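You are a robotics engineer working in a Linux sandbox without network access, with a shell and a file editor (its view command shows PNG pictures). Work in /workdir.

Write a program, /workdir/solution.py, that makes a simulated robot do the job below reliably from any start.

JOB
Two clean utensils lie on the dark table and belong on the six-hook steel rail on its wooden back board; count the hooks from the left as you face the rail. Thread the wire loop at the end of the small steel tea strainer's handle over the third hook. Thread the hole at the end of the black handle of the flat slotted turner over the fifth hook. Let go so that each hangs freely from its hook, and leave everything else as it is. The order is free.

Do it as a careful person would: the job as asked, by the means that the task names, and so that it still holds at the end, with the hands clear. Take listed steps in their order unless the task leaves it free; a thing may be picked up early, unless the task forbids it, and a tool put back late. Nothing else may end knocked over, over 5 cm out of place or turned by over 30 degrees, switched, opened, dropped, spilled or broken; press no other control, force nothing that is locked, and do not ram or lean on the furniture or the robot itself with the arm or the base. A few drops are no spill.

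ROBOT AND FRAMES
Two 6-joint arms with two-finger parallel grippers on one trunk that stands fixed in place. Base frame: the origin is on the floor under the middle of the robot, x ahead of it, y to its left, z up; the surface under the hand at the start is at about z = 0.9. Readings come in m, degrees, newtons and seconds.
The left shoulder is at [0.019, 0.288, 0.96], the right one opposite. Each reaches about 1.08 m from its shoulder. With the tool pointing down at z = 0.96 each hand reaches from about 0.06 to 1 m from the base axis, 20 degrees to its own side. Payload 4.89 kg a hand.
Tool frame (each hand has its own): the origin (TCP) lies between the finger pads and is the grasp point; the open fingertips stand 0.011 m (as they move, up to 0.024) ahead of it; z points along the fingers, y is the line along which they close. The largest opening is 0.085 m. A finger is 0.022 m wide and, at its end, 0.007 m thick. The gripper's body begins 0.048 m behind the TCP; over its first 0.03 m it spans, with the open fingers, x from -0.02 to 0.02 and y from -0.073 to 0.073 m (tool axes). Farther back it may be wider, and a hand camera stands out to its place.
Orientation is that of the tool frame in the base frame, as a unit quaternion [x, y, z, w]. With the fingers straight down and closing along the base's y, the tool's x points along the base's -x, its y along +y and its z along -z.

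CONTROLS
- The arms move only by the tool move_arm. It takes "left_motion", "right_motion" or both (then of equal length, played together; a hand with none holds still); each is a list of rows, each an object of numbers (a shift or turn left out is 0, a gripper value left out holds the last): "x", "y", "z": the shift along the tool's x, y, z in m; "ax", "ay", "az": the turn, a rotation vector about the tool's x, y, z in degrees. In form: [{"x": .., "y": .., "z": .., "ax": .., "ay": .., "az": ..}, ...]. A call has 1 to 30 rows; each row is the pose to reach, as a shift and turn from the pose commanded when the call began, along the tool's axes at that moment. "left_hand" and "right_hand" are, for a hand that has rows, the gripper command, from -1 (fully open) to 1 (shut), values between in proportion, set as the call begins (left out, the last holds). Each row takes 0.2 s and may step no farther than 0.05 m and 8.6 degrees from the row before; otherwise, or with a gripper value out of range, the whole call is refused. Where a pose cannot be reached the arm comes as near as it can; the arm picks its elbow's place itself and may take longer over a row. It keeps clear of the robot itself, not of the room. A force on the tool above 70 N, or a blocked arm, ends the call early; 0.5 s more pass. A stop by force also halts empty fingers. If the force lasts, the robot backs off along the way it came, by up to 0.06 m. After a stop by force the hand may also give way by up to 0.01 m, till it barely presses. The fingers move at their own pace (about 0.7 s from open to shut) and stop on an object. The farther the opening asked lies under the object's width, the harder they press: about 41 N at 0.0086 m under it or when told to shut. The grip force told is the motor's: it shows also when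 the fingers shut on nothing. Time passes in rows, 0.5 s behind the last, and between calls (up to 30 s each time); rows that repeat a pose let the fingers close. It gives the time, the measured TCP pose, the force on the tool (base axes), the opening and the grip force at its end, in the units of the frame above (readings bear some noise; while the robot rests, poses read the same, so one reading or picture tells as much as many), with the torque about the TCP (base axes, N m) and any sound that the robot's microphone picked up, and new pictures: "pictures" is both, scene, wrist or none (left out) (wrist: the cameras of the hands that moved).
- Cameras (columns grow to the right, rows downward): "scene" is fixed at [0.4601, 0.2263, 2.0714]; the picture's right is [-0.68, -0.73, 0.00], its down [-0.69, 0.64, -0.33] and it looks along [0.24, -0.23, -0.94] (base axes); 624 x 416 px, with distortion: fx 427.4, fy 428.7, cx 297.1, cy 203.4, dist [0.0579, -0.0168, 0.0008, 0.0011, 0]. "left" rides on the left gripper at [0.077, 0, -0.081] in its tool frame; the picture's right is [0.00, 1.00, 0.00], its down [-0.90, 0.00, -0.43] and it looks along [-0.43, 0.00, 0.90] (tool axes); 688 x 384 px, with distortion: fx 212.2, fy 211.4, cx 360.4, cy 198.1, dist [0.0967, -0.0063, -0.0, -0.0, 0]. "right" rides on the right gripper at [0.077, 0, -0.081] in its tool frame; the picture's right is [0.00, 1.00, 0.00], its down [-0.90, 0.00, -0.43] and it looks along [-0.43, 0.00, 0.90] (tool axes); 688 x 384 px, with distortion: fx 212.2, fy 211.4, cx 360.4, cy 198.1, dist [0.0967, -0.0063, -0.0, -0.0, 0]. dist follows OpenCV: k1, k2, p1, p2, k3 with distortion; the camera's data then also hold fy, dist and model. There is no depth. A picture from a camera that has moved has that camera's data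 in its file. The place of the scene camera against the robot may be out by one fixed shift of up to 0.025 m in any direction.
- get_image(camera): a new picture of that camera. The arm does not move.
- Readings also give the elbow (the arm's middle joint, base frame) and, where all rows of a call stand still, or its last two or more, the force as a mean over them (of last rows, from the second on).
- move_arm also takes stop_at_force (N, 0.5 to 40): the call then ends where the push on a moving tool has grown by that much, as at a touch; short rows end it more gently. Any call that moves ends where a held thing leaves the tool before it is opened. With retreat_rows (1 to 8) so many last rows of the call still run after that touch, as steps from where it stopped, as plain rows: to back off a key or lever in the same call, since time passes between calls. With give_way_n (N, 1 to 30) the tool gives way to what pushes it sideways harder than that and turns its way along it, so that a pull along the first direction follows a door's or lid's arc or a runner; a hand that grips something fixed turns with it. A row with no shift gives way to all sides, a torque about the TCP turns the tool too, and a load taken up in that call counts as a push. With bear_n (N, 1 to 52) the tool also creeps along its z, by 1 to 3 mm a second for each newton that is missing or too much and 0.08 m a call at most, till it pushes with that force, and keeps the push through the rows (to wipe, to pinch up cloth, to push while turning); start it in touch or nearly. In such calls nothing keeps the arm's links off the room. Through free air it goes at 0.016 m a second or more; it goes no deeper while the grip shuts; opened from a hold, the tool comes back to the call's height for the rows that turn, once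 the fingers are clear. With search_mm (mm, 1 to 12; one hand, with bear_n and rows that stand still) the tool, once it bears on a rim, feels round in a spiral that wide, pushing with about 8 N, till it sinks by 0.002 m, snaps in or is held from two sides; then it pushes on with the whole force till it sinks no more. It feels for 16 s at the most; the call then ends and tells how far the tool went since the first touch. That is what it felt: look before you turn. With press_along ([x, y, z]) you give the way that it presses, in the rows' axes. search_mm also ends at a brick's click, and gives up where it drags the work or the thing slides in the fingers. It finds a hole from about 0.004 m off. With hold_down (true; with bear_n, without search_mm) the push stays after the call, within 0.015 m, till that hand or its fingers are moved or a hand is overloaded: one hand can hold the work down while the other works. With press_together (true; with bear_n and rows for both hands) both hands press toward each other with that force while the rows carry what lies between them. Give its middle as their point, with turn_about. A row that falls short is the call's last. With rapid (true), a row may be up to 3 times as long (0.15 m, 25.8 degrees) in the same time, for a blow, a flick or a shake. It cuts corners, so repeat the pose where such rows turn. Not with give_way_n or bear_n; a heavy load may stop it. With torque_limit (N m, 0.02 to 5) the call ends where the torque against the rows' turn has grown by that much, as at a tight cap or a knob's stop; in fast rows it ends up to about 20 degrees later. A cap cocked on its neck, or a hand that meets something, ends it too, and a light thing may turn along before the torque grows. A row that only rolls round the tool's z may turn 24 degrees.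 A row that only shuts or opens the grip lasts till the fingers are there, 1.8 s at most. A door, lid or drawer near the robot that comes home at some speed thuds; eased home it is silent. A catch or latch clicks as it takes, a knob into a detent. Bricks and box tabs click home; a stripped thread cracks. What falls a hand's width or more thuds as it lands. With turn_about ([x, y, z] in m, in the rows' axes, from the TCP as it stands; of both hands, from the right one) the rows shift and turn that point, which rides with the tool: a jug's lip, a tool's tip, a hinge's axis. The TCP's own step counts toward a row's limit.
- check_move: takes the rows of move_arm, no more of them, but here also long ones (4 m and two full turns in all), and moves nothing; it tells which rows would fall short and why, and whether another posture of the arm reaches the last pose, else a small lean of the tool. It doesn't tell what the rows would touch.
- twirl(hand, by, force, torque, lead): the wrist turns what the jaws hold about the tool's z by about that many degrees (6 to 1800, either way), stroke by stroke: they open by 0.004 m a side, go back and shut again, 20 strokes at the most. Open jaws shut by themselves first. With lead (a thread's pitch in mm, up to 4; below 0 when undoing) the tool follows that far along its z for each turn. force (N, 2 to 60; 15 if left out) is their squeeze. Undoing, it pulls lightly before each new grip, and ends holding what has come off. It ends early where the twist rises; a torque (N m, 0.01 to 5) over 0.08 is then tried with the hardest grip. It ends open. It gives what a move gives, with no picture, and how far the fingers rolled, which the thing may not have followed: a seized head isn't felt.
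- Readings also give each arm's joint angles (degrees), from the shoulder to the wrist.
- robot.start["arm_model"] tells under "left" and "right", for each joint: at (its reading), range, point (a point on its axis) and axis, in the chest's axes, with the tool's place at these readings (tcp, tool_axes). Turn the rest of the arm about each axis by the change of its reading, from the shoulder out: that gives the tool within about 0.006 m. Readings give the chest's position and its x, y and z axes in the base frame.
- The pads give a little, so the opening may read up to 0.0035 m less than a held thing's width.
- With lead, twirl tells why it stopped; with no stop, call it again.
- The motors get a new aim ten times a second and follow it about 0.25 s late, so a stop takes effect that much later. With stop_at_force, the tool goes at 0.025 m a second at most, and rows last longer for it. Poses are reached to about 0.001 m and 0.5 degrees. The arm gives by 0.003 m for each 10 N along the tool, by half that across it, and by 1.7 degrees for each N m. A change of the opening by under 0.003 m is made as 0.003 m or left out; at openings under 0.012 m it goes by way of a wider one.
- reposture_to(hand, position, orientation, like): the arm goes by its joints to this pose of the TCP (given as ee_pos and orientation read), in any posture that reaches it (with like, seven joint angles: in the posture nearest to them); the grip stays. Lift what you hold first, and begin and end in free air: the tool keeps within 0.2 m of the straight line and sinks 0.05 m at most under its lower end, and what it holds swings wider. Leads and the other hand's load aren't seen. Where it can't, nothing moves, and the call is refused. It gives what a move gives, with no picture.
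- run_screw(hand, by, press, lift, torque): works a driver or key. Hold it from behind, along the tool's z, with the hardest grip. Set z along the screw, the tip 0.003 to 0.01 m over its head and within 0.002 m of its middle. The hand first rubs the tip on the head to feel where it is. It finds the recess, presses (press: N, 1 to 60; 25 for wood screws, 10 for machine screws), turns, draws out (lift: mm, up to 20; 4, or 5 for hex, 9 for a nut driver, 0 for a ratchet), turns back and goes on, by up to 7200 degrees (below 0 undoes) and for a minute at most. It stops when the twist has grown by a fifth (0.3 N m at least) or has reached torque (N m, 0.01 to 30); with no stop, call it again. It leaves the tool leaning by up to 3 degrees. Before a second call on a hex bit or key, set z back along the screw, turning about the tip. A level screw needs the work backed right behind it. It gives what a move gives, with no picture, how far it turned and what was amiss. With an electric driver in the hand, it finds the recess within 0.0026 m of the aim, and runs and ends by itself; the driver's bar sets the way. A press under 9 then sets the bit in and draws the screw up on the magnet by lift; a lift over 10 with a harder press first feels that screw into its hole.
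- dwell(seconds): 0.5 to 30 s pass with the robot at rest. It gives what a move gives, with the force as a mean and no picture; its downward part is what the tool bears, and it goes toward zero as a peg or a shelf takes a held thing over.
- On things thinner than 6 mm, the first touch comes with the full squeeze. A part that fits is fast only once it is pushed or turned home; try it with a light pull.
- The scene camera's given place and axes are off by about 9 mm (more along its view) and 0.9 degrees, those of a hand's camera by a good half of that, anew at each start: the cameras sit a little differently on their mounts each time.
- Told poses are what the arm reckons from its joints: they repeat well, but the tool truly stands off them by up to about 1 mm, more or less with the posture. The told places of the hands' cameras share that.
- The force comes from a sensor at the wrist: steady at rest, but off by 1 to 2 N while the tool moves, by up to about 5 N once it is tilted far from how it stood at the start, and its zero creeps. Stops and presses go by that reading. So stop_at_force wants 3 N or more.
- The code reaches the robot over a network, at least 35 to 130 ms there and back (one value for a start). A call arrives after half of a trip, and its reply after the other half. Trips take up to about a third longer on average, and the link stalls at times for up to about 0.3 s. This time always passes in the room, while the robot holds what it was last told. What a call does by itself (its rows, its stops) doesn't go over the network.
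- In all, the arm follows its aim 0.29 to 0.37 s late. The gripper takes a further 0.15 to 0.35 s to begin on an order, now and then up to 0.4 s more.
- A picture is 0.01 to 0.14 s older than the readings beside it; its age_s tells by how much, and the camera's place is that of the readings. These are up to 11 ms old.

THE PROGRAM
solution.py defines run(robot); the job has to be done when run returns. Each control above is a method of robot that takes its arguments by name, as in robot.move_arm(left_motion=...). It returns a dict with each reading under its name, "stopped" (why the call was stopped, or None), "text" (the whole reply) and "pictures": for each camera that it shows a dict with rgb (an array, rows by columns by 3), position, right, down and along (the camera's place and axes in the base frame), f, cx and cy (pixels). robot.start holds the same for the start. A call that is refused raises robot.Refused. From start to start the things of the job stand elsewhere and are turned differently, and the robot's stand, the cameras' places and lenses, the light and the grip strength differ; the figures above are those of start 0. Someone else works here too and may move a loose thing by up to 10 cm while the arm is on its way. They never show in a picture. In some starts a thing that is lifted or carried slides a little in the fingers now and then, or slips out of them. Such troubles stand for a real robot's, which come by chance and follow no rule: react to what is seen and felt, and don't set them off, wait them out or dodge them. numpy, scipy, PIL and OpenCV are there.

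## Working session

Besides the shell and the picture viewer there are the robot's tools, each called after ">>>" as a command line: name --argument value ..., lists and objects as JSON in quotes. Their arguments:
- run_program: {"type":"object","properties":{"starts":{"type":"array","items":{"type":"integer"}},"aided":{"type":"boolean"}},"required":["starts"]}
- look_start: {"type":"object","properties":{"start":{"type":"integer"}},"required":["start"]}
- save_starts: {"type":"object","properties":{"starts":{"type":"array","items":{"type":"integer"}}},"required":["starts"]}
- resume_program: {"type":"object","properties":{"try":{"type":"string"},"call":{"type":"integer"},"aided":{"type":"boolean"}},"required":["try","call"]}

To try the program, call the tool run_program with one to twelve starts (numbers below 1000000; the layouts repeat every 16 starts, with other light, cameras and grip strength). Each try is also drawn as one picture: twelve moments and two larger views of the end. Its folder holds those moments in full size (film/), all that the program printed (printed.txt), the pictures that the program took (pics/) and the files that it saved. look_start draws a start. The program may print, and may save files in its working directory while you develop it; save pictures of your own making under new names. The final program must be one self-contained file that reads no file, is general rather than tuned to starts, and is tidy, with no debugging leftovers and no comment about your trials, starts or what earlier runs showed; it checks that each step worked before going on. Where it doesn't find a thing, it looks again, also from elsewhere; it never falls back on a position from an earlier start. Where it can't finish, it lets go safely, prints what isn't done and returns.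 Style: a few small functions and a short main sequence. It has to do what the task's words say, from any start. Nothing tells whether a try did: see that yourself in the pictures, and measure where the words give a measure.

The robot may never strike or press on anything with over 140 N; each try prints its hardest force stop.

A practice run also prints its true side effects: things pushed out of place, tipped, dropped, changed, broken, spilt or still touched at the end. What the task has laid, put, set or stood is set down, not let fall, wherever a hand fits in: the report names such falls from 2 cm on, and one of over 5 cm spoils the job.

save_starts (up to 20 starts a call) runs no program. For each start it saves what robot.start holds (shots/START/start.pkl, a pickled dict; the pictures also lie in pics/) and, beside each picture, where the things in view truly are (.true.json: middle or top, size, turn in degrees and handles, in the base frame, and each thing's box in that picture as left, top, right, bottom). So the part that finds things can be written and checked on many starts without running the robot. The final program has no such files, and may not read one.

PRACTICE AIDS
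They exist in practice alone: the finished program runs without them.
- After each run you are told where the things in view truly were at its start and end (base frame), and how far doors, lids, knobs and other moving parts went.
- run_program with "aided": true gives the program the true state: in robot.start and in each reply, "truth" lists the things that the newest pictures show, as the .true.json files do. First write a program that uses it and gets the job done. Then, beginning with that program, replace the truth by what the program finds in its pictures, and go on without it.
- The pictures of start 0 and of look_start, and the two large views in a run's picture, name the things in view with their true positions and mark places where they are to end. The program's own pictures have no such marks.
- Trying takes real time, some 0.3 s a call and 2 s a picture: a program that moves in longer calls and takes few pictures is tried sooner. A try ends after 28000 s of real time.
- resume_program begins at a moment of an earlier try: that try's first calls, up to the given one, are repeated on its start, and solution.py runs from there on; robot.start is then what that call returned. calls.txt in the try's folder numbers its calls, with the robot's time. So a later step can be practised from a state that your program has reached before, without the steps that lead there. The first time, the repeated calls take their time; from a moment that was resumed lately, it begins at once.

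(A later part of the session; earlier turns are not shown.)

View /workdir/view/scenes0.png

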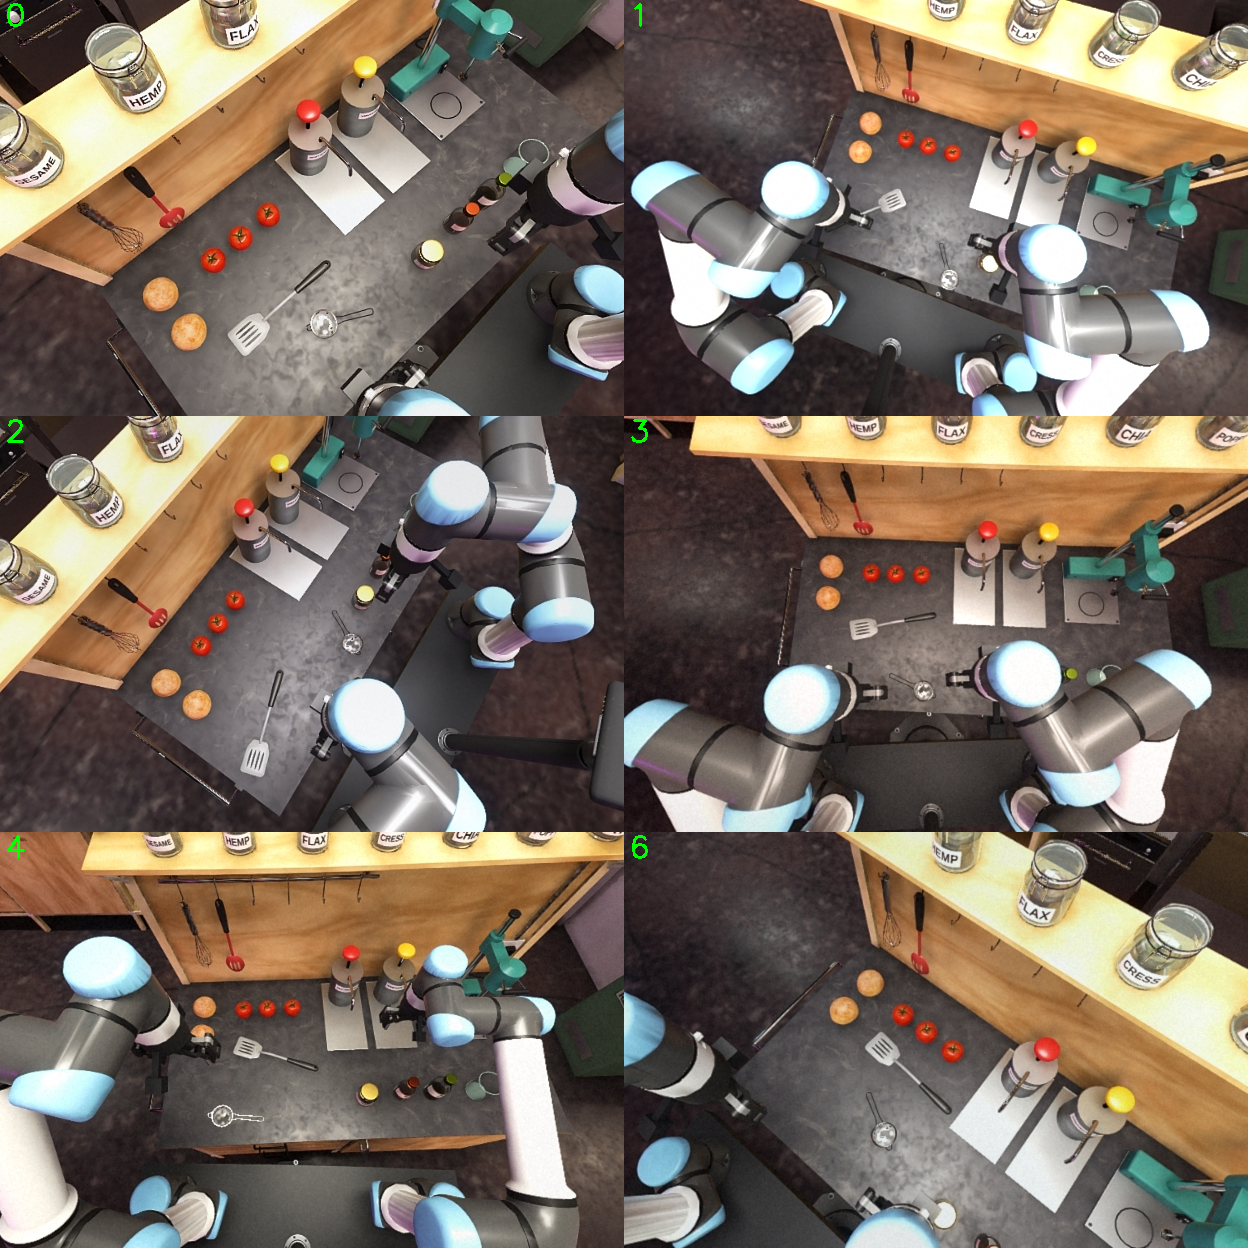

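View /workdir/view/scenes1.png

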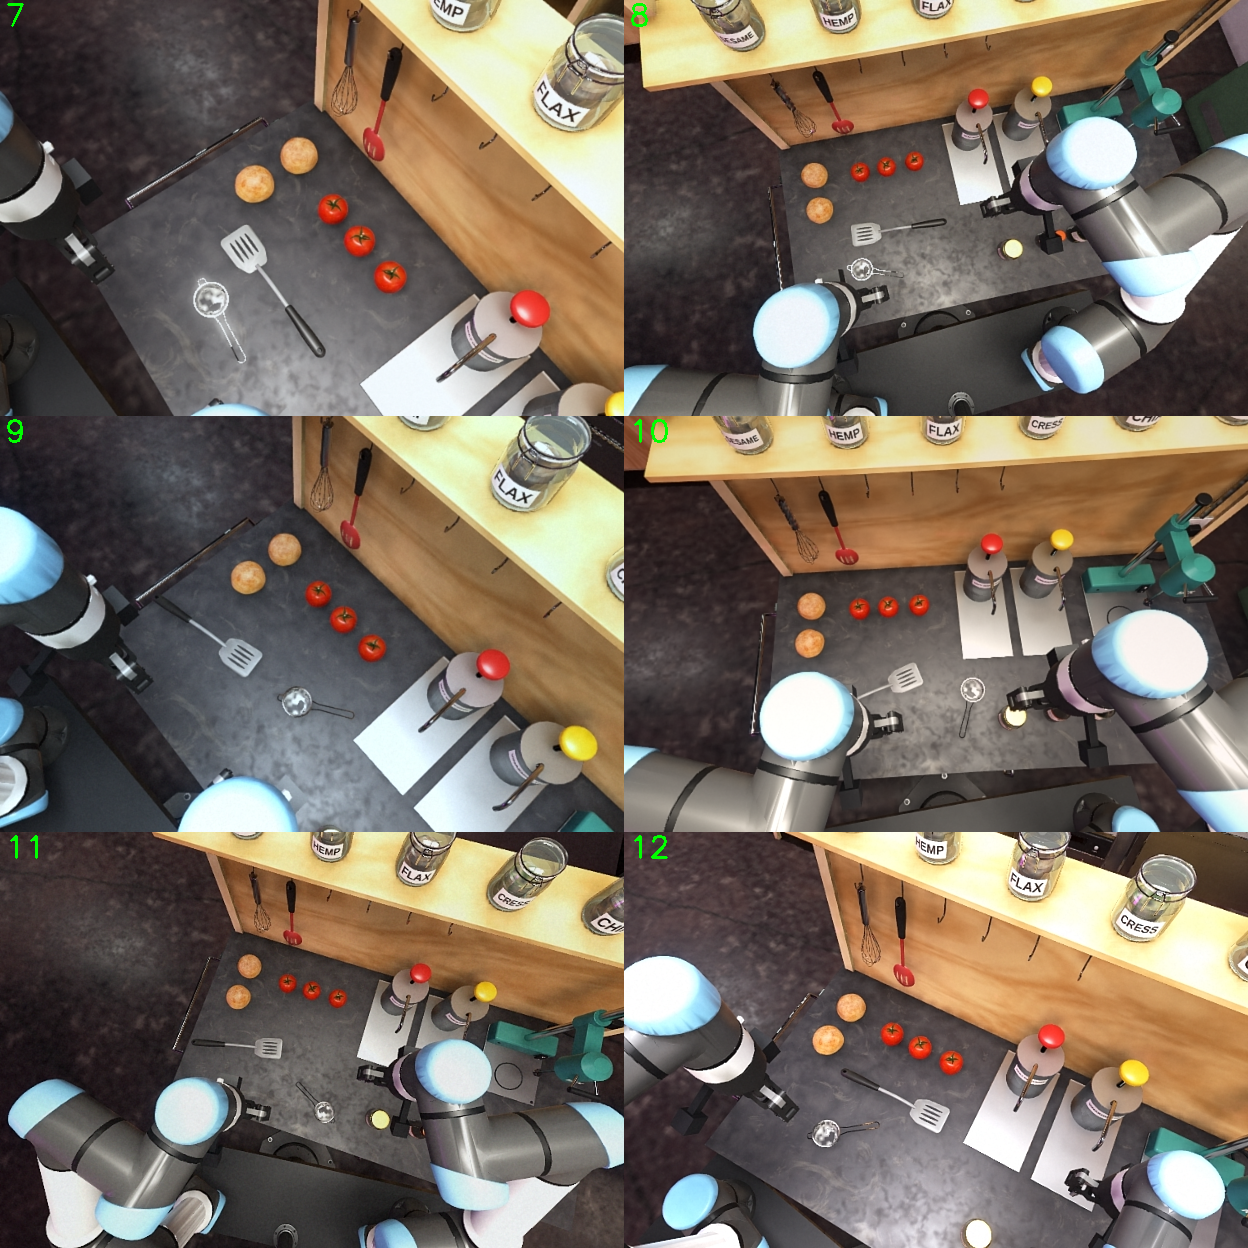

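```bash
cd /workdir && python3 -c "
import json,pickle,numpy as np
ids=[0,1,2,3,4,6,7,8,9,10,11,12,13,15]
for i in ids:
    t=json.load(open(f'shots/{i}/pics/000_scene.true.json'))['things']
    s=pickle.load(open(f'shots/{i}/start.pkl','rb'))
    print(i, 'L',s['left_ee_pos'],'R',s['right_ee_pos'],'chest',s['chest position'], 'scene',s['pictures']['scene']['position'], [ (p['f'],p['rgb'].shape[:2]) for p in s['pictures'].values()])
    for x in t:
        print('   ',{k:v for k,v in x.items() if k not in ('box',)})
"
```

```text
0 L [0.3351, 0.1956, 1.4352] R [0.3618, -0.1404, 1.4564] chest [0.0, -0.0001, 0.96] scene [0.4601 0.2263 2.0714] [(427.4, (416, 624)), (212.2, (384, 688)), (212.2, (384, 688))]
    {'name': 'tea strainer', 'centre': [0.435, 0.083, 0.924], 'size': [0.184, 0.065, 0.047], 'yaw': 61.0, 'tilt': 0, 'foot_top_z': [0.9, 0.947], 'handles': [[0.416, 0.047, 0.914]]}
    {'name': 'third utensil rail hook', 'top': [0.874, 0.129, 1.365], 'size': [0.008, 0.015], 'yaw': -92.0}
    {'name': 'turner', 'centre': [0.569, 0.161, 0.91], 'size': [0.327, 0.077, 0.019], 'yaw': 88.0, 'tilt': 0, 'foot_top_z': [0.9, 0.919], 'handles': [[0.565, 0.056, 0.909]]}
    {'name': 'fifth utensil rail hook', 'top': [0.866, -0.071, 1.365], 'size': [0.008, 0.015], 'yaw': -92.0}
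1 L [0.3208, 0.2183, 1.4349] R [0.3652, -0.1287, 1.4344] chest [0.0001, 0.0001, 0.9599] scene [0.3085 0.0349 2.1348] [(312.8, (416, 624)), (212.2, (384, 688)), (212.2, (384, 688))]
    {'name': 'tea strainer', 'centre': [0.294, -0.087, 0.924], 'size': [0.184, 0.065, 0.047], 'yaw': -148.0, 'tilt': 0, 'foot_top_z': [0.9, 0.947], 'handles': [[0.328, -0.065, 0.914]]}
    {'name': 'third utensil rail hook', 'top': [0.81, 0.154, 1.365], 'size': [0.008, 0.015], 'yaw': -87.0}
    {'name': 'turner', 'centre': [0.374, 0.282, 0.91], 'size': [0.327, 0.077, 0.019], 'yaw': -45.0, 'tilt': 0, 'foot_top_z': [0.9, 0.919], 'handles': [[0.299, 0.356, 0.909]]}
    {'name': 'fifth utensil rail hook', 'top': [0.821, -0.046, 1.365], 'size': [0.008, 0.015], 'yaw': -87.0}
    {'name': 'vinegar bottle cap', 'centre': [0.381, -0.35, 1.043], 'size': [0.034, 0.034, 0.016], 'yaw': -79.0, 'tilt': 0, 'foot_top_z': [1.035, 1.051]}
    {'name': 'topping jar clasp', 'centre': [0.771, -0.18, 1.621], 'handles': [[0.77, -0.18, 1.63]], 'moves': 'turns', 'axis': [0.05, -1.0, 0.0], 'pivot': [0.775, -0.18, 1.6], 'now': 0.0, 'shut_open': [0.0, 100.0]}
2 L [0.3289, 0.2056, 1.4351] R [0.3767, -0.0917, 1.4343] chest [-0.0001, -0.0, 0.96] scene [0.3975 0.2626 2.1219] [(357.9, (416, 624)), (212.2, (384, 688)), (212.2, (384, 688))]
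    {'name': 'tea strainer', 'centre': [0.41, -0.094, 0.924], 'size': [0.184, 0.065, 0.047], 'yaw': 148.0, 'tilt': 0, 'foot_top_z': [0.9, 0.947], 'handles': [[0.444, -0.115, 0.914]]}
    {'name': 'third utensil rail hook', 'top': [0.889, 0.128, 1.365], 'size': [0.008, 0.015], 'yaw': -90.0}
    {'name': 'turner', 'centre': [0.471, 0.294, 0.91], 'size': [0.327, 0.077, 0.019], 'yaw': 108.0, 'tilt': 0, 'foot_top_z': [0.9, 0.919], 'handles': [[0.504, 0.195, 0.909]]}
    {'name': 'fifth utensil rail hook', 'top': [0.889, -0.072, 1.365], 'size': [0.008, 0.015], 'yaw': -90.0}
3 L [0.3555, 0.155, 1.4349] R [0.3741, -0.1038, 1.435] chest [-0.0, -0.0, 0.9601] scene [0.3703 0.0242 2.1069] [(318.9, (416, 624)), (212.2, (384, 688)), (212.2, (384, 688))]
    {'name': 'tea strainer', 'centre': [0.375, 0.051, 0.924], 'size': [0.184, 0.065, 0.047], 'yaw': -117.0, 'tilt': 0, 'foot_top_z': [0.9, 0.947], 'handles': [[0.393, 0.086, 0.914]]}
    {'name': 'third utensil rail hook', 'top': [0.895, 0.094, 1.365], 'size': [0.008, 0.015], 'yaw': -95.0}
    {'name': 'turner', 'centre': [0.61, 0.114, 0.91], 'size': [0.327, 0.077, 0.019], 'yaw': 98.0, 'tilt': 0, 'foot_top_z': [0.9, 0.919], 'handles': [[0.625, 0.01, 0.909]]}
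    {'name': 'fifth utensil rail hook', 'top': [0.878, -0.105, 1.365], 'size': [0.008, 0.015], 'yaw': -95.0}
4 L [0.3147, 0.2272, 1.4571] R [0.5127, -0.2818, 1.2293] chest [-0.0, 0.0, 0.9599] scene [0.1132 0.0139 2.0436] [(314.4, (416, 624)), (212.2, (384, 688)), (212.2, (384, 688))]
    {'name': 'tea strainer', 'centre': [0.304, 0.219, 0.924], 'size': [0.184, 0.065, 0.047], 'yaw': 89.0, 'tilt': 3, 'foot_top_z': [0.898, 0.949], 'handles': [[0.304, 0.179, 0.914]]}
    {'name': 'third utensil rail hook', 'top': [0.829, 0.147, 1.365], 'size': [0.008, 0.015], 'yaw': -86.0}
    {'name': 'turner', 'centre': [0.534, 0.094, 0.91], 'size': [0.327, 0.077, 0.019], 'yaw': 74.0, 'tilt': 0, 'foot_top_z': [0.9, 0.919], 'handles': [[0.505, -0.007, 0.909]]}
    {'name': 'fifth utensil rail hook', 'top': [0.841, -0.053, 1.365], 'size': [0.008, 0.015], 'yaw': -86.0}
    {'name': 'vinegar bottle cap', 'centre': [0.405, -0.361, 1.043], 'size': [0.034, 0.034, 0.016], 'yaw': -79.0, 'tilt': 0, 'foot_top_z': [1.035, 1.051]}
    {'name': 'oil bottle cap', 'centre': [0.412, -0.471, 1.063], 'size': [0.034, 0.034, 0.016], 'yaw': -85.0, 'tilt': 0, 'foot_top_z': [1.055, 1.071]}
    {'name': 'dressing jar lid', 'centre': [0.386, -0.232, 0.984], 'size': [0.058, 0.057, 0.015], 'yaw': -95.0, 'tilt': 0, 'foot_top_z': [0.976, 0.991]}
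    {'name': 'vinegar bottle', 'centre': [0.405, -0.361, 0.974], 'size': [0.056, 0.056, 0.148], 'yaw': -79.0, 'tilt': 0, 'foot_top_z': [0.9, 1.048]}
    {'name': 'dressing jar', 'centre': [0.386, -0.232, 0.944], 'size': [0.068, 0.068, 0.088], 'yaw': -95.0, 'tilt': 0, 'foot_top_z': [0.9, 0.988]}
    {'name': 'vinaigrette pump knob', 'centre': [0.835, -0.354, 1.157], 'handles': [[0.835, -0.354, 1.177]], 'moves': 'slides', 'axis': [0.0, 0.0, -1.0], 'now': -0.0, 'shut_open': [0.0, 0.04]}
    {'name': 'oil bottle', 'centre': [0.412, -0.471, 0.984], 'size': [0.06, 0.06, 0.168], 'yaw': -85.0, 'tilt': 0, 'foot_top_z': [0.9, 1.068]}
    {'name': 'beet dressing pump knob', 'centre': [0.823, -0.164, 1.157], 'handles': [[0.823, -0.164, 1.177]], 'moves': 'slides', 'axis': [0.0, 0.0, -1.0], 'now': -0.0, 'shut_open': [0.0, 0.04]}
    {'name': 'dressing mixer head', 'centre': [0.712, -0.612, 1.22], 'handles': [[0.627, -0.618, 1.235]], 'moves': 'slides', 'axis': [0.0, 0.0, -1.0], 'now': 0.0, 'shut_open': [0.0, 0.128]}
    {'name': 'vinaigrette pump', 'centre': [0.735, -0.36, 1.003], 'size': [0.16, 0.31, 0.207], 'yaw': -86.0, 'tilt': 0, 'foot_top_z': [0.9, 1.107]}
    {'name': 'beet dressing pump', 'centre': [0.723, -0.17, 1.003], 'size': [0.16, 0.31, 0.207], 'yaw': -86.0, 'tilt': 0, 'foot_top_z': [0.9, 1.107]}
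    {'name': 'dressing mixer spindle', 'centre': [0.696, -0.613, 1.085], 'moves': 'turns', 'axis': [0.0, 0.0, 1.0], 'pivot': [0.696, -0.613, 1.16], 'now': 0.0, 'shut_open': [0.0, 360.0]}
6 L [0.3415, 0.1844, 1.4347] R [0.3603, -0.1459, 1.4347] chest [0.0001, -0.0001, 0.9601] scene [ 0.4039 -0.1257  2.0398] [(389.3, (416, 624)), (212.2, (384, 688)), (212.2, (384, 688))]
    {'name': 'tea strainer', 'centre': [0.473, 0.079, 0.924], 'size': [0.184, 0.065, 0.047], 'yaw': -117.0, 'tilt': 0, 'foot_top_z': [0.9, 0.947], 'handles': [[0.491, 0.115, 0.914]]}
    {'name': 'third utensil rail hook', 'top': [0.864, 0.141, 1.365], 'size': [0.008, 0.015], 'yaw': -90.0}
    {'name': 'turner', 'centre': [0.634, 0.097, 0.91], 'size': [0.327, 0.077, 0.019], 'yaw': 85.0, 'tilt': 0, 'foot_top_z': [0.9, 0.919], 'handles': [[0.625, -0.008, 0.909]]}
    {'name': 'fifth utensil rail hook', 'top': [0.865, -0.059, 1.365], 'size': [0.008, 0.015], 'yaw': -90.0}
    {'name': 'vinegar bottle cap', 'centre': [0.409, -0.339, 1.043], 'size': [0.034, 0.034, 0.016], 'yaw': -82.0, 'tilt': 0, 'foot_top_z': [1.035, 1.051]}
7 L [0.3526, 0.1622, 1.435] R [0.352, -0.1636, 1.4347] chest [-0.0002, -0.0001, 0.9601] scene [ 0.3799 -0.1939  2.0477] [(551.3, (416, 624)), (212.2, (384, 688)), (212.2, (384, 688))]
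    {'name': 'tea strainer', 'centre': [0.444, 0.114, 0.924], 'size': [0.184, 0.065, 0.047], 'yaw': 77.0, 'tilt': 0, 'foot_top_z': [0.9, 0.947], 'handles': [[0.435, 0.075, 0.914]]}
    {'name': 'third utensil rail hook', 'top': [0.869, 0.035, 1.365], 'size': [0.008, 0.015], 'yaw': -96.0}
    {'name': 'turner', 'centre': [0.568, 0.089, 0.91], 'size': [0.327, 0.077, 0.019], 'yaw': 84.0, 'tilt': 0, 'foot_top_z': [0.9, 0.919], 'handles': [[0.556, -0.016, 0.909]]}
    {'name': 'fifth utensil rail hook', 'top': [0.847, -0.164, 1.365], 'size': [0.008, 0.015], 'yaw': -96.0}
8 L [0.3509, 0.1656, 1.4347] R [0.4419, -0.1731, 1.4577] chest [-0.0002, 0.0, 0.9599] scene [0.3689 0.0164 2.0887] [(340.6, (416, 624)), (212.2, (384, 688)), (212.2, (384, 688))]
    {'name': 'tea strainer', 'centre': [0.411, 0.165, 0.924], 'size': [0.184, 0.065, 0.047], 'yaw': 67.0, 'tilt': 0, 'foot_top_z': [0.9, 0.947], 'handles': [[0.396, 0.128, 0.914]]}
    {'name': 'third utensil rail hook', 'top': [0.851, 0.046, 1.365], 'size': [0.008, 0.015], 'yaw': -93.0}
    {'name': 'turner', 'centre': [0.533, 0.058, 0.91], 'size': [0.327, 0.077, 0.019], 'yaw': 84.0, 'tilt': 0, 'foot_top_z': [0.9, 0.919], 'handles': [[0.522, -0.047, 0.909]]}
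    {'name': 'fifth utensil rail hook', 'top': [0.84, -0.154, 1.365], 'size': [0.008, 0.015], 'yaw': -93.0}
    {'name': 'topping jar', 'centre': [0.832, -0.112, 1.581], 'size': [0.08, 0.076, 0.09], 'yaw': -93.0, 'tilt': 0, 'foot_top_z': [1.536, 1.626]}
    {'name': 'topping jar', 'centre': [0.822, -0.285, 1.581], 'size': [0.08, 0.076, 0.09], 'yaw': -93.0, 'tilt': 0, 'foot_top_z': [1.536, 1.626]}
    {'name': 'flax rusk', 'centre': [0.835, -0.109, 1.566], 'size': [0.051, 0.051, 0.017], 'yaw': -40.0, 'tilt': 0, 'foot_top_z': [1.558, 1.575]}
    {'name': 'flax rusk', 'centre': [0.833, -0.112, 1.583], 'size': [0.051, 0.051, 0.017], 'yaw': -162.0, 'tilt': 0, 'foot_top_z': [1.575, 1.592]}
9 L [0.363, 0.1368, 1.4348] R [0.3575, -0.1507, 1.4343] chest [0.0001, -0.0, 0.9599] scene [ 0.3983 -0.1531  2.0577] [(482.3, (416, 624)), (212.2, (384, 688)), (212.2, (384, 688))]
    {'name': 'tea strainer', 'centre': [0.584, -0.039, 0.924], 'size': [0.184, 0.065, 0.047], 'yaw': 124.0, 'tilt': 0, 'foot_top_z': [0.9, 0.947], 'handles': [[0.606, -0.072, 0.914]]}
    {'name': 'third utensil rail hook', 'top': [0.886, 0.06, 1.365], 'size': [0.008, 0.015], 'yaw': -94.0}
    {'name': 'turner', 'centre': [0.524, 0.299, 0.91], 'size': [0.327, 0.077, 0.019], 'yaw': -81.0, 'tilt': 0, 'foot_top_z': [0.9, 0.919], 'handles': [[0.506, 0.403, 0.909]]}
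    {'name': 'fifth utensil rail hook', 'top': [0.872, -0.14, 1.365], 'size': [0.008, 0.015], 'yaw': -94.0}
10 L [0.3562, 0.1542, 1.4349] R [0.3573, -0.1514, 1.4599] chest [-0.0001, -0.0001, 0.96] scene [0.3068 0.0476 2.0575] [(375.3, (416, 624)), (212.2, (384, 688)), (212.2, (384, 688))]
    {'name': 'tea strainer', 'centre': [0.426, -0.098, 0.924], 'size': [0.184, 0.065, 0.047], 'yaw': -24.0, 'tilt': 0, 'foot_top_z': [0.9, 0.947], 'handles': [[0.39, -0.081, 0.914]]}
    {'name': 'third utensil rail hook', 'top': [0.873, 0.091, 1.365], 'size': [0.008, 0.015], 'yaw': -96.0}
    {'name': 'turner', 'centre': [0.511, 0.19, 0.91], 'size': [0.327, 0.077, 0.019], 'yaw': -76.0, 'tilt': 0, 'foot_top_z': [0.9, 0.919], 'handles': [[0.486, 0.292, 0.909]]}
    {'name': 'fifth utensil rail hook', 'top': [0.853, -0.108, 1.365], 'size': [0.008, 0.015], 'yaw': -96.0}
11 L [0.3502, 0.1671, 1.4352] R [0.4564, -0.128, 1.4344] chest [0.0, 0.0001, 0.96] scene [0.3775 0.06   2.1337] [(336.6, (416, 624)), (212.2, (384, 688)), (212.2, (384, 688))]
    {'name': 'tea strainer', 'centre': [0.39, -0.009, 0.924], 'size': [0.184, 0.065, 0.047], 'yaw': -125.0, 'tilt': 0, 'foot_top_z': [0.9, 0.947], 'handles': [[0.414, 0.024, 0.914]]}
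    {'name': 'third utensil rail hook', 'top': [0.882, 0.07, 1.365], 'size': [0.008, 0.015], 'yaw': -97.0}
    {'name': 'turner', 'centre': [0.532, 0.306, 0.91], 'size': [0.327, 0.077, 0.019], 'yaw': -83.0, 'tilt': 0, 'foot_top_z': [0.9, 0.919], 'handles': [[0.52, 0.41, 0.909]]}
    {'name': 'fifth utensil rail hook', 'top': [0.859, -0.128, 1.365], 'size': [0.008, 0.015], 'yaw': -97.0}
    {'name': 'topping jar clasp', 'centre': [0.786, -0.252, 1.621], 'handles': [[0.786, -0.252, 1.63]], 'moves': 'turns', 'axis': [-0.11, -0.99, 0.0], 'pivot': [0.791, -0.253, 1.6], 'now': 0.0, 'shut_open': [0.0, 100.0]}
    {'name': 'topping jar clasp', 'centre': [0.807, -0.08, 1.621], 'handles': [[0.806, -0.08, 1.63]], 'moves': 'turns', 'axis': [-0.11, -0.99, 0.0], 'pivot': [0.811, -0.081, 1.6], 'now': 0.0, 'shut_open': [0.0, 100.0]}
    {'name': 'cress rusk', 'centre': [0.832, -0.255, 1.549], 'size': [0.051, 0.051, 0.017], 'yaw': -142.0, 'tilt': 0, 'foot_top_z': [1.541, 1.558]}
    {'name': 'cress rusk', 'centre': [0.832, -0.255, 1.566], 'size': [0.051, 0.051, 0.017], 'yaw': 70.0, 'tilt': 0, 'foot_top_z': [1.558, 1.575]}
    {'name': 'topping jar', 'centre': [0.832, -0.257, 1.581], 'size': [0.08, 0.076, 0.09], 'yaw': -97.0, 'tilt': 0, 'foot_top_z': [1.536, 1.626]}
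    {'name': 'topping jar', 'centre': [0.853, -0.085, 1.581], 'size': [0.08, 0.076, 0.09], 'yaw': -97.0, 'tilt': 0, 'foot_top_z': [1.536, 1.626]}
    {'name': 'flax rusk', 'centre': [0.856, -0.083, 1.566], 'size': [0.051, 0.051, 0.017], 'yaw': -44.0, 'tilt': 0, 'foot_top_z': [1.558, 1.575]}
    {'name': 'cress rusk', 'centre': [0.833, -0.256, 1.583], 'size': [0.051, 0.051, 0.017], 'yaw': 47.0, 'tilt': 0, 'foot_top_z': [1.575, 1.592]}
    {'name': 'flax rusk', 'centre': [0.854, -0.086, 1.583], 'size': [0.051, 0.051, 0.017], 'yaw': -166.0, 'tilt': 0, 'foot_top_z': [1.575, 1.592]}
    {'name': 'topping jar lid', 'centre': [0.832, -0.257, 1.633], 'handles': [[0.799, -0.254, 1.633]], 'moves': 'turns', 'axis': [0.11, 0.99, 0.0], 'pivot': [0.871, -0.262, 1.628], 'now': -0.0, 'shut_open': [0.0, 125.0]}
    {'name': 'topping jar lid', 'centre': [0.853, -0.085, 1.633], 'handles': [[0.819, -0.082, 1.633]], 'moves': 'turns', 'axis': [0.11, 0.99, 0.0], 'pivot': [0.892, -0.09, 1.628], 'now': -0.0, 'shut_open': [0.0, 125.0]}
12 L [0.3015, 0.2441, 1.4352] R [0.5134, -0.2817, 1.2297] chest [-0.0002, -0.0001, 0.96] scene [ 0.2515 -0.0924  2.0738] [(428.9, (416, 624)), (212.2, (384, 688)), (212.2, (384, 688))]
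    {'name': 'tea strainer', 'centre': [0.387, 0.264, 0.924], 'size': [0.184, 0.065, 0.047], 'yaw': 138.0, 'tilt': 3, 'foot_top_z': [0.898, 0.949], 'handles': [[0.418, 0.237, 0.914]]}
    {'name': 'third utensil rail hook', 'top': [0.797, 0.253, 1.365], 'size': [0.008, 0.015], 'yaw': -83.0}
    {'name': 'turner', 'centre': [0.541, 0.221, 0.91], 'size': [0.327, 0.077, 0.019], 'yaw': -82.0, 'tilt': 0, 'foot_top_z': [0.9, 0.919], 'handles': [[0.526, 0.325, 0.909]]}
    {'name': 'fifth utensil rail hook', 'top': [0.821, 0.055, 1.365], 'size': [0.008, 0.015], 'yaw': -83.0}
    {'name': 'vinegar bottle cap', 'centre': [0.402, -0.279, 1.043], 'size': [0.034, 0.034, 0.016], 'yaw': -75.0, 'tilt': 0, 'foot_top_z': [1.035, 1.051]}
    {'name': 'oil bottle cap', 'centre': [0.415, -0.388, 1.063], 'size': [0.034, 0.034, 0.016], 'yaw': -81.0, 'tilt': 0, 'foot_top_z': [1.055, 1.071]}
    {'name': 'vinegar bottle', 'centre': [0.402, -0.279, 0.974], 'size': [0.056, 0.056, 0.148], 'yaw': -75.0, 'tilt': 0, 'foot_top_z': [0.9, 1.048]}
    {'name': 'oil bottle', 'centre': [0.415, -0.388, 0.984], 'size': [0.06, 0.06, 0.168], 'yaw': -81.0, 'tilt': 0, 'foot_top_z': [0.9, 1.068]}
    {'name': 'dressing jar lid', 'centre': [0.376, -0.151, 0.984], 'size': [0.058, 0.057, 0.015], 'yaw': -92.0, 'tilt': 0, 'foot_top_z': [0.976, 0.991]}
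    {'name': 'dressing mixer head', 'centre': [0.723, -0.511, 1.22], 'handles': [[0.638, -0.522, 1.235]], 'moves': 'slides', 'axis': [0.0, 0.0, -1.0], 'now': 0.0, 'shut_open': [0.0, 0.128]}
    {'name': 'vinaigrette pump knob', 'centre': [0.831, -0.246, 1.157], 'handles': [[0.831, -0.246, 1.177]], 'moves': 'slides', 'axis': [0.0, 0.0, -1.0], 'now': -0.0, 'shut_open': [0.0, 0.04]}
    {'name': 'dressing mixer spindle', 'centre': [0.708, -0.513, 1.085], 'moves': 'turns', 'axis': [0.0, 0.0, 1.0], 'pivot': [0.708, -0.513, 1.16], 'now': 0.0, 'shut_open': [0.0, 360.0]}
    {'name': 'dressing jar', 'centre': [0.376, -0.151, 0.944], 'size': [0.068, 0.068, 0.088], 'yaw': -92.0, 'tilt': 0, 'foot_top_z': [0.9, 0.988]}
    {'name': 'beet dressing pump knob', 'centre': [0.808, -0.058, 1.157], 'handles': [[0.808, -0.058, 1.177]], 'moves': 'slides', 'axis': [0.0, 0.0, -1.0], 'now': -0.0, 'shut_open': [0.0, 0.04]}
    {'name': 'vinaigrette pump', 'centre': [0.732, -0.258, 1.003], 'size': [0.16, 0.31, 0.207], 'yaw': -83.0, 'tilt': 0, 'foot_top_z': [0.9, 1.107]}
    {'name': 'mixing cup', 'centre': [0.435, -0.547, 0.953], 'size': [0.08, 0.076, 0.105], 'yaw': 97.0, 'tilt': 0, 'foot_top_z': [0.9, 1.005]}
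13 L [0.3328, 0.1978, 1.435] R [0.3738, -0.104, 1.4346] chest [-0.0002, 0.0001, 0.9599] scene [ 0.1963 -0.0094  2.0159] [(354.5, (416, 624)), (212.2, (384, 688)), (212.2, (384, 688))]
    {'name': 'tea strainer', 'centre': [0.45, 0.115, 0.924], 'size': [0.184, 0.065, 0.047], 'yaw': -91.0, 'tilt': 0, 'foot_top_z': [0.9, 0.947], 'handles': [[0.45, 0.155, 0.914]]}
    {'name': 'third utensil rail hook', 'top': [0.841, 0.101, 1.365], 'size': [0.008, 0.015], 'yaw': -92.0}
    {'name': 'turner', 'centre': [0.587, 0.11, 0.91], 'size': [0.327, 0.077, 0.019], 'yaw': -101.0, 'tilt': 0, 'foot_top_z': [0.9, 0.919], 'handles': [[0.607, 0.213, 0.909]]}
    {'name': 'fifth utensil rail hook', 'top': [0.836, -0.099, 1.365], 'size': [0.008, 0.015], 'yaw': -92.0}
    {'name': 'topping jar clasp', 'centre': [0.78, -0.056, 1.621], 'handles': [[0.779, -0.056, 1.63]], 'moves': 'turns', 'axis': [-0.03, -1.0, 0.0], 'pivot': [0.784, -0.056, 1.6], 'now': 0.0, 'shut_open': [0.0, 100.0]}
15 L [0.3436, 0.1805, 1.435] R [0.3591, -0.1472, 1.4344] chest [-0.0, -0.0001, 0.9599] scene [0.2662 0.0874 2.0765] [(322.0, (416, 624)), (212.2, (384, 688)), (212.2, (384, 688))]
    {'name': 'tea strainer', 'centre': [0.382, 0.132, 0.924], 'size': [0.184, 0.065, 0.047], 'yaw': -59.0, 'tilt': 0, 'foot_top_z': [0.9, 0.947], 'handles': [[0.361, 0.167, 0.914]]}
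    {'name': 'third utensil rail hook', 'top': [0.878, 0.054, 1.365], 'size': [0.008, 0.015], 'yaw': -92.0}
    {'name': 'turner', 'centre': [0.604, 0.071, 0.91], 'size': [0.327, 0.077, 0.019], 'yaw': -86.0, 'tilt': 0, 'foot_top_z': [0.9, 0.919], 'handles': [[0.596, 0.176, 0.909]]}
    {'name': 'fifth utensil rail hook', 'top': [0.871, -0.146, 1.365], 'size': [0.008, 0.015], 'yaw': -92.0}
```

```bash
mkdir -p /workdir/dev && cd /workdir && cat > dev/kin.py <<'EOF'
import numpy as np, pickle
from scipy.spatial.transform import Rotation as Rot
from scipy.optimize import least_squares
IDX=[0,1,3,4,5,6]
def fk(m,q,chest=np.array([0,0,0.96]),pts=False):
    R=np.eye(3); t=np.zeros(3); P=[]
    for i in IDX:
        a=np.array(m['axis'][i]); a=a/np.linalg.norm(a); p=np.array(m['point'][i])
        P.append(R@p+t+chest)
        r=Rot.from_rotvec(a*np.radians(q[i]-m['at'][i])).as_matrix()
        t=t+R@(p-r@p); R=R@r
    pos=R@np.array(m['tcp'])+t+chest
    A=R@np.array(m['tool_axes']).T
    return (pos,A,P) if pts else (pos,A)
def ik(m,p,A,q0):
    q0=np.array(q0,float)
    def res(x):
        q=q0.copy(); q[IDX]=x
        pp,AA=fk(m,q)
        return np.r_[pp-p,0.3*Rot.from_matrix(AA@A.T).as_rotvec()]
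    r=least_squares(res,q0[IDX],method='lm')
    q=q0.copy(); q[IDX]=r.x
    return q,np.linalg.norm(r.fun)
def allik(m,p,A,n=60,seed=0):
    rng=np.random.default_rng(seed); out=[]
    rg=np.array(m['range'])
    for k in range(n):
        q0=rng.uniform(rg[:,0],rg[:,1])
        q,e=ik(m,p,A,q0)
        if e>1e-3: continue
        mid=rg.mean(1); q=(q-mid+180)%360-180+mid
        if not any(np.abs(q-o).max()<1 for o in out): out.append(q)
    return [(q,bool(np.all((q>=rg[:,0]-1e-6)&(q<=rg[:,1]+1e-6)))) for q in out]
def frame(z,x):
    z=np.array(z,float); z/=np.linalg.norm(z); x=np.array(x,float); x=x-z*(x@z); x/=np.linalg.norm(x)
    return np.c_[x,np.cross(z,x),z]
if __name__=='__main__':
    np.set_printoptions(precision=1,suppress=True,linewidth=150)
    s=pickle.load(open('shots/0/start.pkl','rb'))
    for h in ('left','right'):
        m=s['arm_model'][h]
        for y in (0.13,-0.07):
          for nm,A in (('camup',frame([1,0,0],[0,0,1])),('camdown',frame([1,0,0],[0,0,-1])),('camup pitch30 down',frame([.866,0,-.5],[0,0,1]))):
            print(h,y,nm)
            for q,ok in allik(m,np.array([0.86,y,1.31]),A):
                if q[3]>0 and abs(q[0])<100:
                    P=fk(m,q,pts=True)[2]
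                    print('   ',q,ok,' '.join(str(np.round(x*100).astype(int)) for x in P[2:]))
EOF
python3 dev/kin.py
```

```text
left 0.13 camup
    [ 15.2  33.7   0.   71.5 195.3 105.2 180. ] False [ 29  35 131] [ 65  25 121] [ 62  13 121] [ 72  13 131]
    [  15.2   33.4    0.    42.5  -14.1 -105.2   -0. ] True [ 28  35 131] [ 65  25 141] [ 62  13 141] [ 72  13 131]
left 0.13 camdown
    [ 15.2  33.7   0.   71.5 195.3 105.2  -0. ] True [ 29  35 131] [ 65  25 121] [ 62  13 121] [ 72  13 131]
    [  15.2   33.4    0.    42.6  -14.  -105.2  180. ] False [ 28  35 131] [ 65  25 141] [ 62  13 141] [ 72  13 131]
left 0.13 camup pitch30 down
    [  14.4   28.2    0.    60.2  147.6  102.5 -172.7] True [ 25  36 133] [ 63  27 135] [ 60  14 135] [ 74  13 138]
left -0.07 camup
    [ 30.9  52.8   0.   38.2 181.  120.9 180. ] False [ 35  24 122] [ 68   4 121] [ 62  -7 121] [ 72  -7 131]
left -0.07 camdown
    [ 30.9  52.8   0.   38.3 181.1 120.9  -0. ] True [ 35  24 122] [ 68   4 121] [ 62  -7 121] [ 72  -7 131]
left -0.07 camup pitch30 down
    [  29.6   49.9    0.    23.1  129.5  115.4 -164.1] True [ 34  25 123] [ 67   7 135] [ 60  -4 135] [ 74  -7 138]
right 0.13 camup
    [  34.7   65.6    0.    13.5  169.1  124.7 -180. ] False [ 37 -19 114] [ 69   3 121] [ 62  13 121] [ 72  13 131]
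right 0.13 camdown
    [ 34.7  65.6   0.   13.4 169.  124.7   0. ] True [ 37 -19 114] [ 69   3 121] [ 62  13 121] [ 72  13 131]
right 0.13 camup pitch30 down
right -0.07 camup
    [  20.4   38.1    0.    64.4  192.5  110.4 -180. ] False [ 30 -32 129] [ 66 -19 121] [ 62  -7 121] [ 72  -7 131]
    [  20.4   40.     0.    31.5  -18.5 -110.3    0. ] True [ 31 -32 129] [ 66 -19 141] [ 62  -7 141] [ 72  -7 131]
right -0.07 camdown
    [ 20.4  38.1   0.   64.4 192.4 110.4   0. ] True [ 30 -32 129] [ 66 -19 121] [ 62  -7 121] [ 72  -7 131]
    [  20.4   40.     0.    31.5  -18.5 -110.4 -180. ] False [ 31 -32 129] [ 66 -19 141] [ 62  -7 141] [ 72  -7 131]
right -0.07 camup pitch30 down
    [  19.4   32.7    0.    53.1  144.4  106.7 -170. ] True [ 27 -34 132] [ 64 -21 135] [ 60  -9 135] [ 74  -7 138]
```

```bash
cd /workdir && cat > dev/base.py <<'EOF'
import numpy as np, cv2
from scipy.spatial.transform import Rotation as Rot

def unit(v):
    v = np.asarray(v, float)
    return v / np.linalg.norm(v)

def frame(z, x):
    z = unit(z); x = unit(np.asarray(x, float) - z * np.dot(x, z))
    return np.c_[x, np.cross(z, x), z]

class Bot:
    def __init__(s, robot):
        s.r = robot; s.last = robot.start
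    def pose(s, h):
        return np.array(s.last[h + '_ee_pos']), Rot.from_quat(s.last[h + '_orientation']).as_matrix()
    def move(s, h, p, A, grip=None, step=0.04, turn=8.0, pictures=None, **kw):
        for k in range(10):
            p0, A0 = s.pose(h)
            d = A0.T @ (np.asarray(p) - p0); w = Rot.from_matrix(A0.T @ A).as_rotvec(degrees=True)
            n = int(max(1, np.ceil(np.linalg.norm(d) / step), np.ceil(np.linalg.norm(w) / turn)))
            rows = [dict(zip(('x', 'y', 'z', 'ax', 'ay', 'az'), map(float, np.r_[d, w] * (i + 1) / n))) for i in range(min(n, 30))]
            a = {h + '_motion': rows}
            if grip is not None: a[h + '_hand'] = grip
            if pictures and n <= 30: a['pictures'] = pictures
            s.last = s.r.move_arm(**a, **kw)
            if n <= 30 or s.last['stopped']: break
        p1, A1 = s.pose(h)
        print(h, 'to', np.round(p, 4), 'err', np.round(p1 - p, 4), round(Rot.from_matrix(A1.T @ A).magnitude() * 57.3, 2), s.last['stopped'], s.last[h + '_joint angles'], 'F', s.last[h + '_contact_force'], 'T', s.last[h + '_ft_torque'], 'w', s.last[h + '_grip_width'], 't', s.last['time'])
        return s.last
    def cam_to(s, h, c, target, xhint, **kw):
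        along = unit(np.asarray(target) - c)
        up = unit(np.asarray(xhint, float) - along * np.dot(xhint, along))
        z = 0.9026 * along + 0.4305 * up; x = -0.4305 * along + 0.9026 * up
        A = frame(z, x)
        return s.move(h, np.asarray(c) - A @ [0.077, 0, -0.081], A, **kw)
    def shot(s, h):
        r = s.r.get_image(camera=h)
        return r['pictures'][h]
EOF
cat dev/base.py > solution.py && cat >> solution.py <<'EOF'

def run(robot):
    b = Bot(robot)
    T = {t['name']: t for t in robot.start['truth']}
    print(robot.start.keys())
    h3 = np.array(T['third utensil rail hook']['top']); h5 = np.array(T['fifth utensil rail hook']['top'])
    b.move('right', [0.36, -0.35, 1.4], frame([0, 0, -1], [-1, 0, 0]))
    for nm in ('turner', 'tea strainer'):
        t = T[nm]; c = np.array(t['centre']); hd = np.array(t['handles'][0]); u = unit((hd - c) * [1, 1, 0])
        end = c + u * t['size'][0] / 2; end[2] = 0.91
        b.cam_to('left', c + [0, 0, 0.25], c, u, pictures='wrist')
        b.cam_to('left', end + [0, 0, 0.14], end - 0.05 * u, u, pictures='wrist')
    b.move('left', [0.45, 0.15, 1.25], frame([0, 0, -1], [-1, 0, 0]))
    b.cam_to('left', np.array([0.5, 0.1, 1.25]), h3 - [0, 0, 0.05], [0, 0, -1], pictures='both')
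    b.cam_to('left', h3 + [-0.2, 0, -0.04], h3 + [0, 0, 0.02], [0, 0, -1], pictures='wrist')
    b.cam_to('left', h3 + [-0.15, 0.1, -0.04], h3 + [0, 0, 0.02], [0, 0, -1], pictures='both')
    b.cam_to('left', h3 + [-0.15, 0.0, -0.04], h3 + [0, 0, 0.02], [0, 0, -1], pictures='wrist')
    print(b.last['text'])
    print(b.last['truth'])
EOF
```

```text
(no output)
```

>>> run_program --starts '[0]' --aided true

```text
start 0: the program ran to its end; ended at 20 s after 10 calls; force stops 0; side effects: none; picture: runs/003_start0/film.png
truly, at the start (base frame, m): tea strainer middle [0.435, 0.083, 0.924], turned 61.0 degrees; third utensil rail hook top [0.874, 0.129, 1.365], turned -92.0 degrees; turner middle [0.569, 0.161, 0.91], turned 88.0 degrees; fifth utensil rail hook top [0.866, -0.071, 1.365], turned -92.0 degrees
truly, at the end (base frame, m): tea strainer middle [0.435, 0.083, 0.924], turned 61.0 degrees; third utensil rail hook top [0.874, 0.129, 1.365], turned -92.0 degrees; turner middle [0.569, 0.161, 0.91], turned 88.0 degrees; fifth utensil rail hook top [0.866, -0.071, 1.365], turned -92.0 degrees; hemp rusk middle [0.865, 0.139, 1.566], turned -154.0 degrees; topping jar middle [0.866, 0.14, 1.581], turned -92.0 degrees; hemp rusk middle [0.868, 0.141, 1.583], turned 180.0 degrees; slotted spoon middle [0.879, 0.229, 1.207], turned 170.0 degrees; topping jar clasp middle [0.82, 0.142, 1.621], turned to 0.0 degrees (shut 0.0, open 100.0); flax rusk middle [0.858, -0.03, 1.549], turned -57.0 degrees; flax rusk middle [0.86, -0.026, 1.566], turned -40.0 degrees; topping jar middle [0.857, -0.029, 1.581], turned -92.0 degrees; topping jar lid middle [0.866, 0.14, 1.633], turned to -0.0 degrees (shut 0.0, open 125.0); flax rusk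 middle [0.859, -0.029, 1.583], turned -162.0 degrees; whisk middle [0.883, 0.322, 1.222], turned 90.0 degrees; sesame rusk middle [0.87, 0.311, 1.566], turned -31.0 degrees
truly, parts that move: beet dressing pump knob slides from 0 (shut) to 40 (open) mm: -0 at the start, -0 to -0 on the way, -0 at the end; topping jar clasp turns from 0 (shut) to 100 (open) degrees: 0 at the start, 0 to 0 on the way, 0 at the end; topping jar lid turns from 0 (shut) to 125 (open) degrees: -0 at the start, -0 to -0 on the way, -0 at the end; topping jar clasp turns from 0 (shut) to 100 (open) degrees: 0 at the start, 0 to 0 on the way, 0 at the end; topping jar clasp turns from 0 (shut) to 100 (open) degrees: 0 at the start, 0 to 0 on the way, 0 at the end
0, 0.0002, 1.0]]
[{'name': 'tea strainer', 'centre': [0.435, 0.083, 0.924], 'size': [0.184, 0.065, 0.047], 'yaw': 61.0, 'tilt': 0, 'foot_top_z': [0.9, 0.947], 'handles': [[0.416, 0.047, 0.914]]}, {'name': 'third utensil rail hook', 'top': [0.874, 0.129, 1.365], 'size': [0.008, 0.015], 'yaw': -92.0}, {'name': 'turner', 'centre': [0.569, 0.161, 0.91], 'size': [0.327, 0.077, 0.019], 'yaw': 88.0, 'tilt': 0, 'foot_top_z': [0.9, 0.919], 'handles': [[0.565, 0.056, 0.909]]}, {'name': 'fifth utensil rail hook', 'top': [0.866, -0.071, 1.365], 'size': [0.008, 0.015], 'yaw': -92.0}, {'name': 'hemp rusk', 'centre': [0.865, 0.139, 1.566], 'size': [0.051, 0.051, 0.017], 'yaw': -154.0, 'tilt': 0, 'foot_top_z': [1.558, 1.575]}, {'name': 'topping jar', 'centre': [0.866, 0.14, 1.581], 'size': [0.08, 0.076, 0.09], 'yaw': -92.0, 'tilt': 0, 'foot_top_z': [1.536, 1.626]}, {'name': 'hemp rusk', 'centre': [0.868, 0.141, 1.583], 'size': [0.051, 0.051, 0.017], 'yaw': 180.0, 'tilt': 0, 'foot_top_z': [1.575, 1.592]}, {'name': 'slotted spoon', 'centre': [0.879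, 0.229, 1.207], 'size': [0.324, 0.066, 0.023], 'yaw': 170.0, 'tilt': 92, 'foot_top_z': [1.045, 1.37], 'handles': [[0.879, 0.229, 1.311]]}, {'name': 'topping jar clasp', 'centre': [0.82, 0.142, 1.621], 'handles': [[0.819, 0.142, 1.63]], 'moves': 'turns', 'axis': [-0.04, -1.0, 0.0], 'pivot': [0.824, 0.142, 1.6], 'now': 0.0, 'shut_open': [0.0, 100.0]}, {'name': 'flax rusk', 'centre': [0.858, -0.03, 1.549], 'size': [0.051, 0.051, 0.017], 'yaw': -57.0, 'tilt': 0, 'foot_top_z': [1.541, 1.558]}, {'name': 'flax rusk', 'centre': [0.86, -0.026, 1.566], 'size': [0.051, 0.051, 0.017], 'yaw': -40.0, 'tilt': 0, 'foot_top_z': [1.558, 1.575]}, {'name': 'topping jar', 'centre': [0.857, -0.029, 1.581], 'size': [0.08, 0.076, 0.09], 'yaw': -92.0, 'tilt': 0, 'foot_top_z': [1.536, 1.626]}, {'name': 'topping jar lid', 'centre': [0.866, 0.14, 1.633], 'handles': [[0.832, 0.141, 1.633]], 'moves': 'turns', 'axis': [0.04, 1.0, 0.0], 'pivot': [0.905, 0.138, 1.628], 'now': -0.0, 'shut_open': [0.0, 125.0]}, {'name': 'flax rusk', 'centre': [0.859, -0.029, 1.583], 'size': [0.051, 0.051, 0.017], 'yaw': -162.0, 'tilt': 0, 'foot_top_z': [1.575, 1.592]}, {'name': 'whisk', 'centre': [0.883, 0.322, 1.222], 'size': [0.289, 0.056, 0.053], 'yaw': 90.0, 'tilt': 94, 'foot_top_z': [1.076, 1.369], 'handles': [[0.885, 0.328, 1.303]]}, {'name': 'sesame rusk', 'centre': [0.87, 0.311, 1.566], 'size': [0.051, 0.051, 0.017], 'yaw': -31.0, 'tilt': 0, 'foot_top_z': [1.558, 1.575]}]
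```

```bash
cd /workdir && ls runs/003_start0 runs/003_start0/pics runs/003_start0/film && head -12 runs/003_start0/printed.txt | cut -c1-400; cat runs/003_start0/calls.txt | cut -c1-200
```

```text
runs/003_start0:
calls.txt
film
film.png
pics
printed.txt
solution.py

runs/003_start0/film:
00_0s.png
01_0s.png
02_6s.png
03_6s.png
04_12s.png
05_12s.png
06_15s.png
07_15s.png
08_18s.png
09_18s.png
10_20s.png
11_20s.png

runs/003_start0/pics:
000_left.json
000_left.png
000_right.json
000_right.png
000_scene.json
000_scene.png
002_left.json
002_left.png
003_left.json
003_left.png
005_left.json
005_left.png
006_left.json
006_left.png
009_left.json
009_left.png
009_scene.json
009_scene.png
010_left.json
010_left.png
011_left.json
011_left.png
011_scene.json
011_scene.png
012_left.json
012_left.png
dict_keys(['stopped', 'text', 'time', 'left_ee_pos', 'left_orientation', 'left_contact_force', 'left_ft_torque', 'left_grip_width', 'left_gripper_force', 'left_joint angles', 'left_elbow', 'right_ee_pos', 'right_orientation', 'right_contact_force', 'right_ft_torque', 'right_grip_width', 'right_gripper_force', 'right_joint angles', 'right_elbow', 'chest position', 'chest axes', 'truth', 'pictures',
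right to [ 0.36 -0.35  1.4 ] err [ 0.0004 -0.0001  0.0001] 0.47 None [-13.0, -14.5, 0.0, 60.8, 46.3, 89.6, -12.9] F [-0.5, -0.1, 0.0] T [0.01, -0.05, -0.01] w 0.0851 t 1.9
left to [0.5703 0.1956 1.0537] err [-0.0003 -0.0011  0.0007] 0.25 None [-1.4, 4.7, 0.0, 101.3, 104.1, 64.5, 86.0] F [2.5, -1.7, -0.7] T [0.15, 0.36, -0.17] w 0.0851 t 4.9
left to [0.5654 0.0659 0.9616] err [ 0.0006  0.0009 -0.0015] 0.35 None [20.3, 18.4, 0.0, 96.6, 116.8, 84.7, 108.2] F [0.5, 0.5, 0.3] T [-0.06, 0.09, -0.01] w 0.0851 t 6.4
left to [0.4512 0.1136 1.0677] err [-0.0006  0.0006  0.0002] 0.44 None [10.0, -1.7, 0.0, 104.1, 94.2, 65.8, 70.1] F [2.1, -1.3, -0.8] T [0.13, 0.3, -0.14] w 0.0851 t 8.1
left to [0.424  0.0621 0.9616] err [ 0.0005 -0.0005  0.0002] 0.46 None [26.5, 5.3, 0.0, 111.9, 116.8, 84.2, 88.8] F [0.9, 0.3, -0.1] T [-0.04, 0.13, 0.0] w 0.0851 t 9.6
left to [0.45 0.15 1.25] err [-0.0013  0.0016 -0.0006] 0.56 None [17.9, -3.5, 0.0, 77.7, 74.5, 89.5, 17.7] F [0.1, 0.5, 0.1] T [-0.09, 0.02, 0.01] w 0.0851 t 11.9
left to [0.5985 0.1076 1.3023] err [ 0.0006  0.0003 -0.0001] 0.5 None [30.0, 3.1, 0.0, 103.3, 177.4, 123.4, 10.6] F [0.0, 0.2, -2.8] T [-0.04, -0.31, 0.02] w 0.0851 t 14.7
left to [0.7658 0.129  1.3887] err [ 0.0001 -0.0005 -0.0001] 0.33 None [17.8, 17.4, 0.0, 78.3, 176.4, 107.3, 2.7] F [0.0, 0.0, -3.2] T [-0.06, -0.38, 0.02] w 0.0851 t 16.3
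left to [0.7988 0.1791 1.3914] err [0.0001 0.0006 0.0002] 0.2 None [-2.8, 17.5, 0.0, 78.7, 177.5, 53.9, -4.9] F [3.2, -2.1, -4.4] T [-0.36, -0.36, 0.05] w 0.0851 t 18.1
left to [0.8098 0.129  1.3966] err [-0.0001  0.     -0.0001] 0.26 None [16.7, 24.1, 0.0, 71.1, 181.1, 106.9, 0.9] F [0.8, -0.1, -3.7] T [-0.05, -0.42, 0.08] w 0.0851 t 20.1
time: 20.1
1 1.9 s move_arm
2 4.9 s move_arm
3 6.4 s move_arm
4 8.1 s move_arm
5 9.6 s move_arm
6 11.9 s move_arm
7 14.7 s move_arm
8 16.3 s move_arm
9 18.1 s move_arm
10 20.1 s move_arm
```

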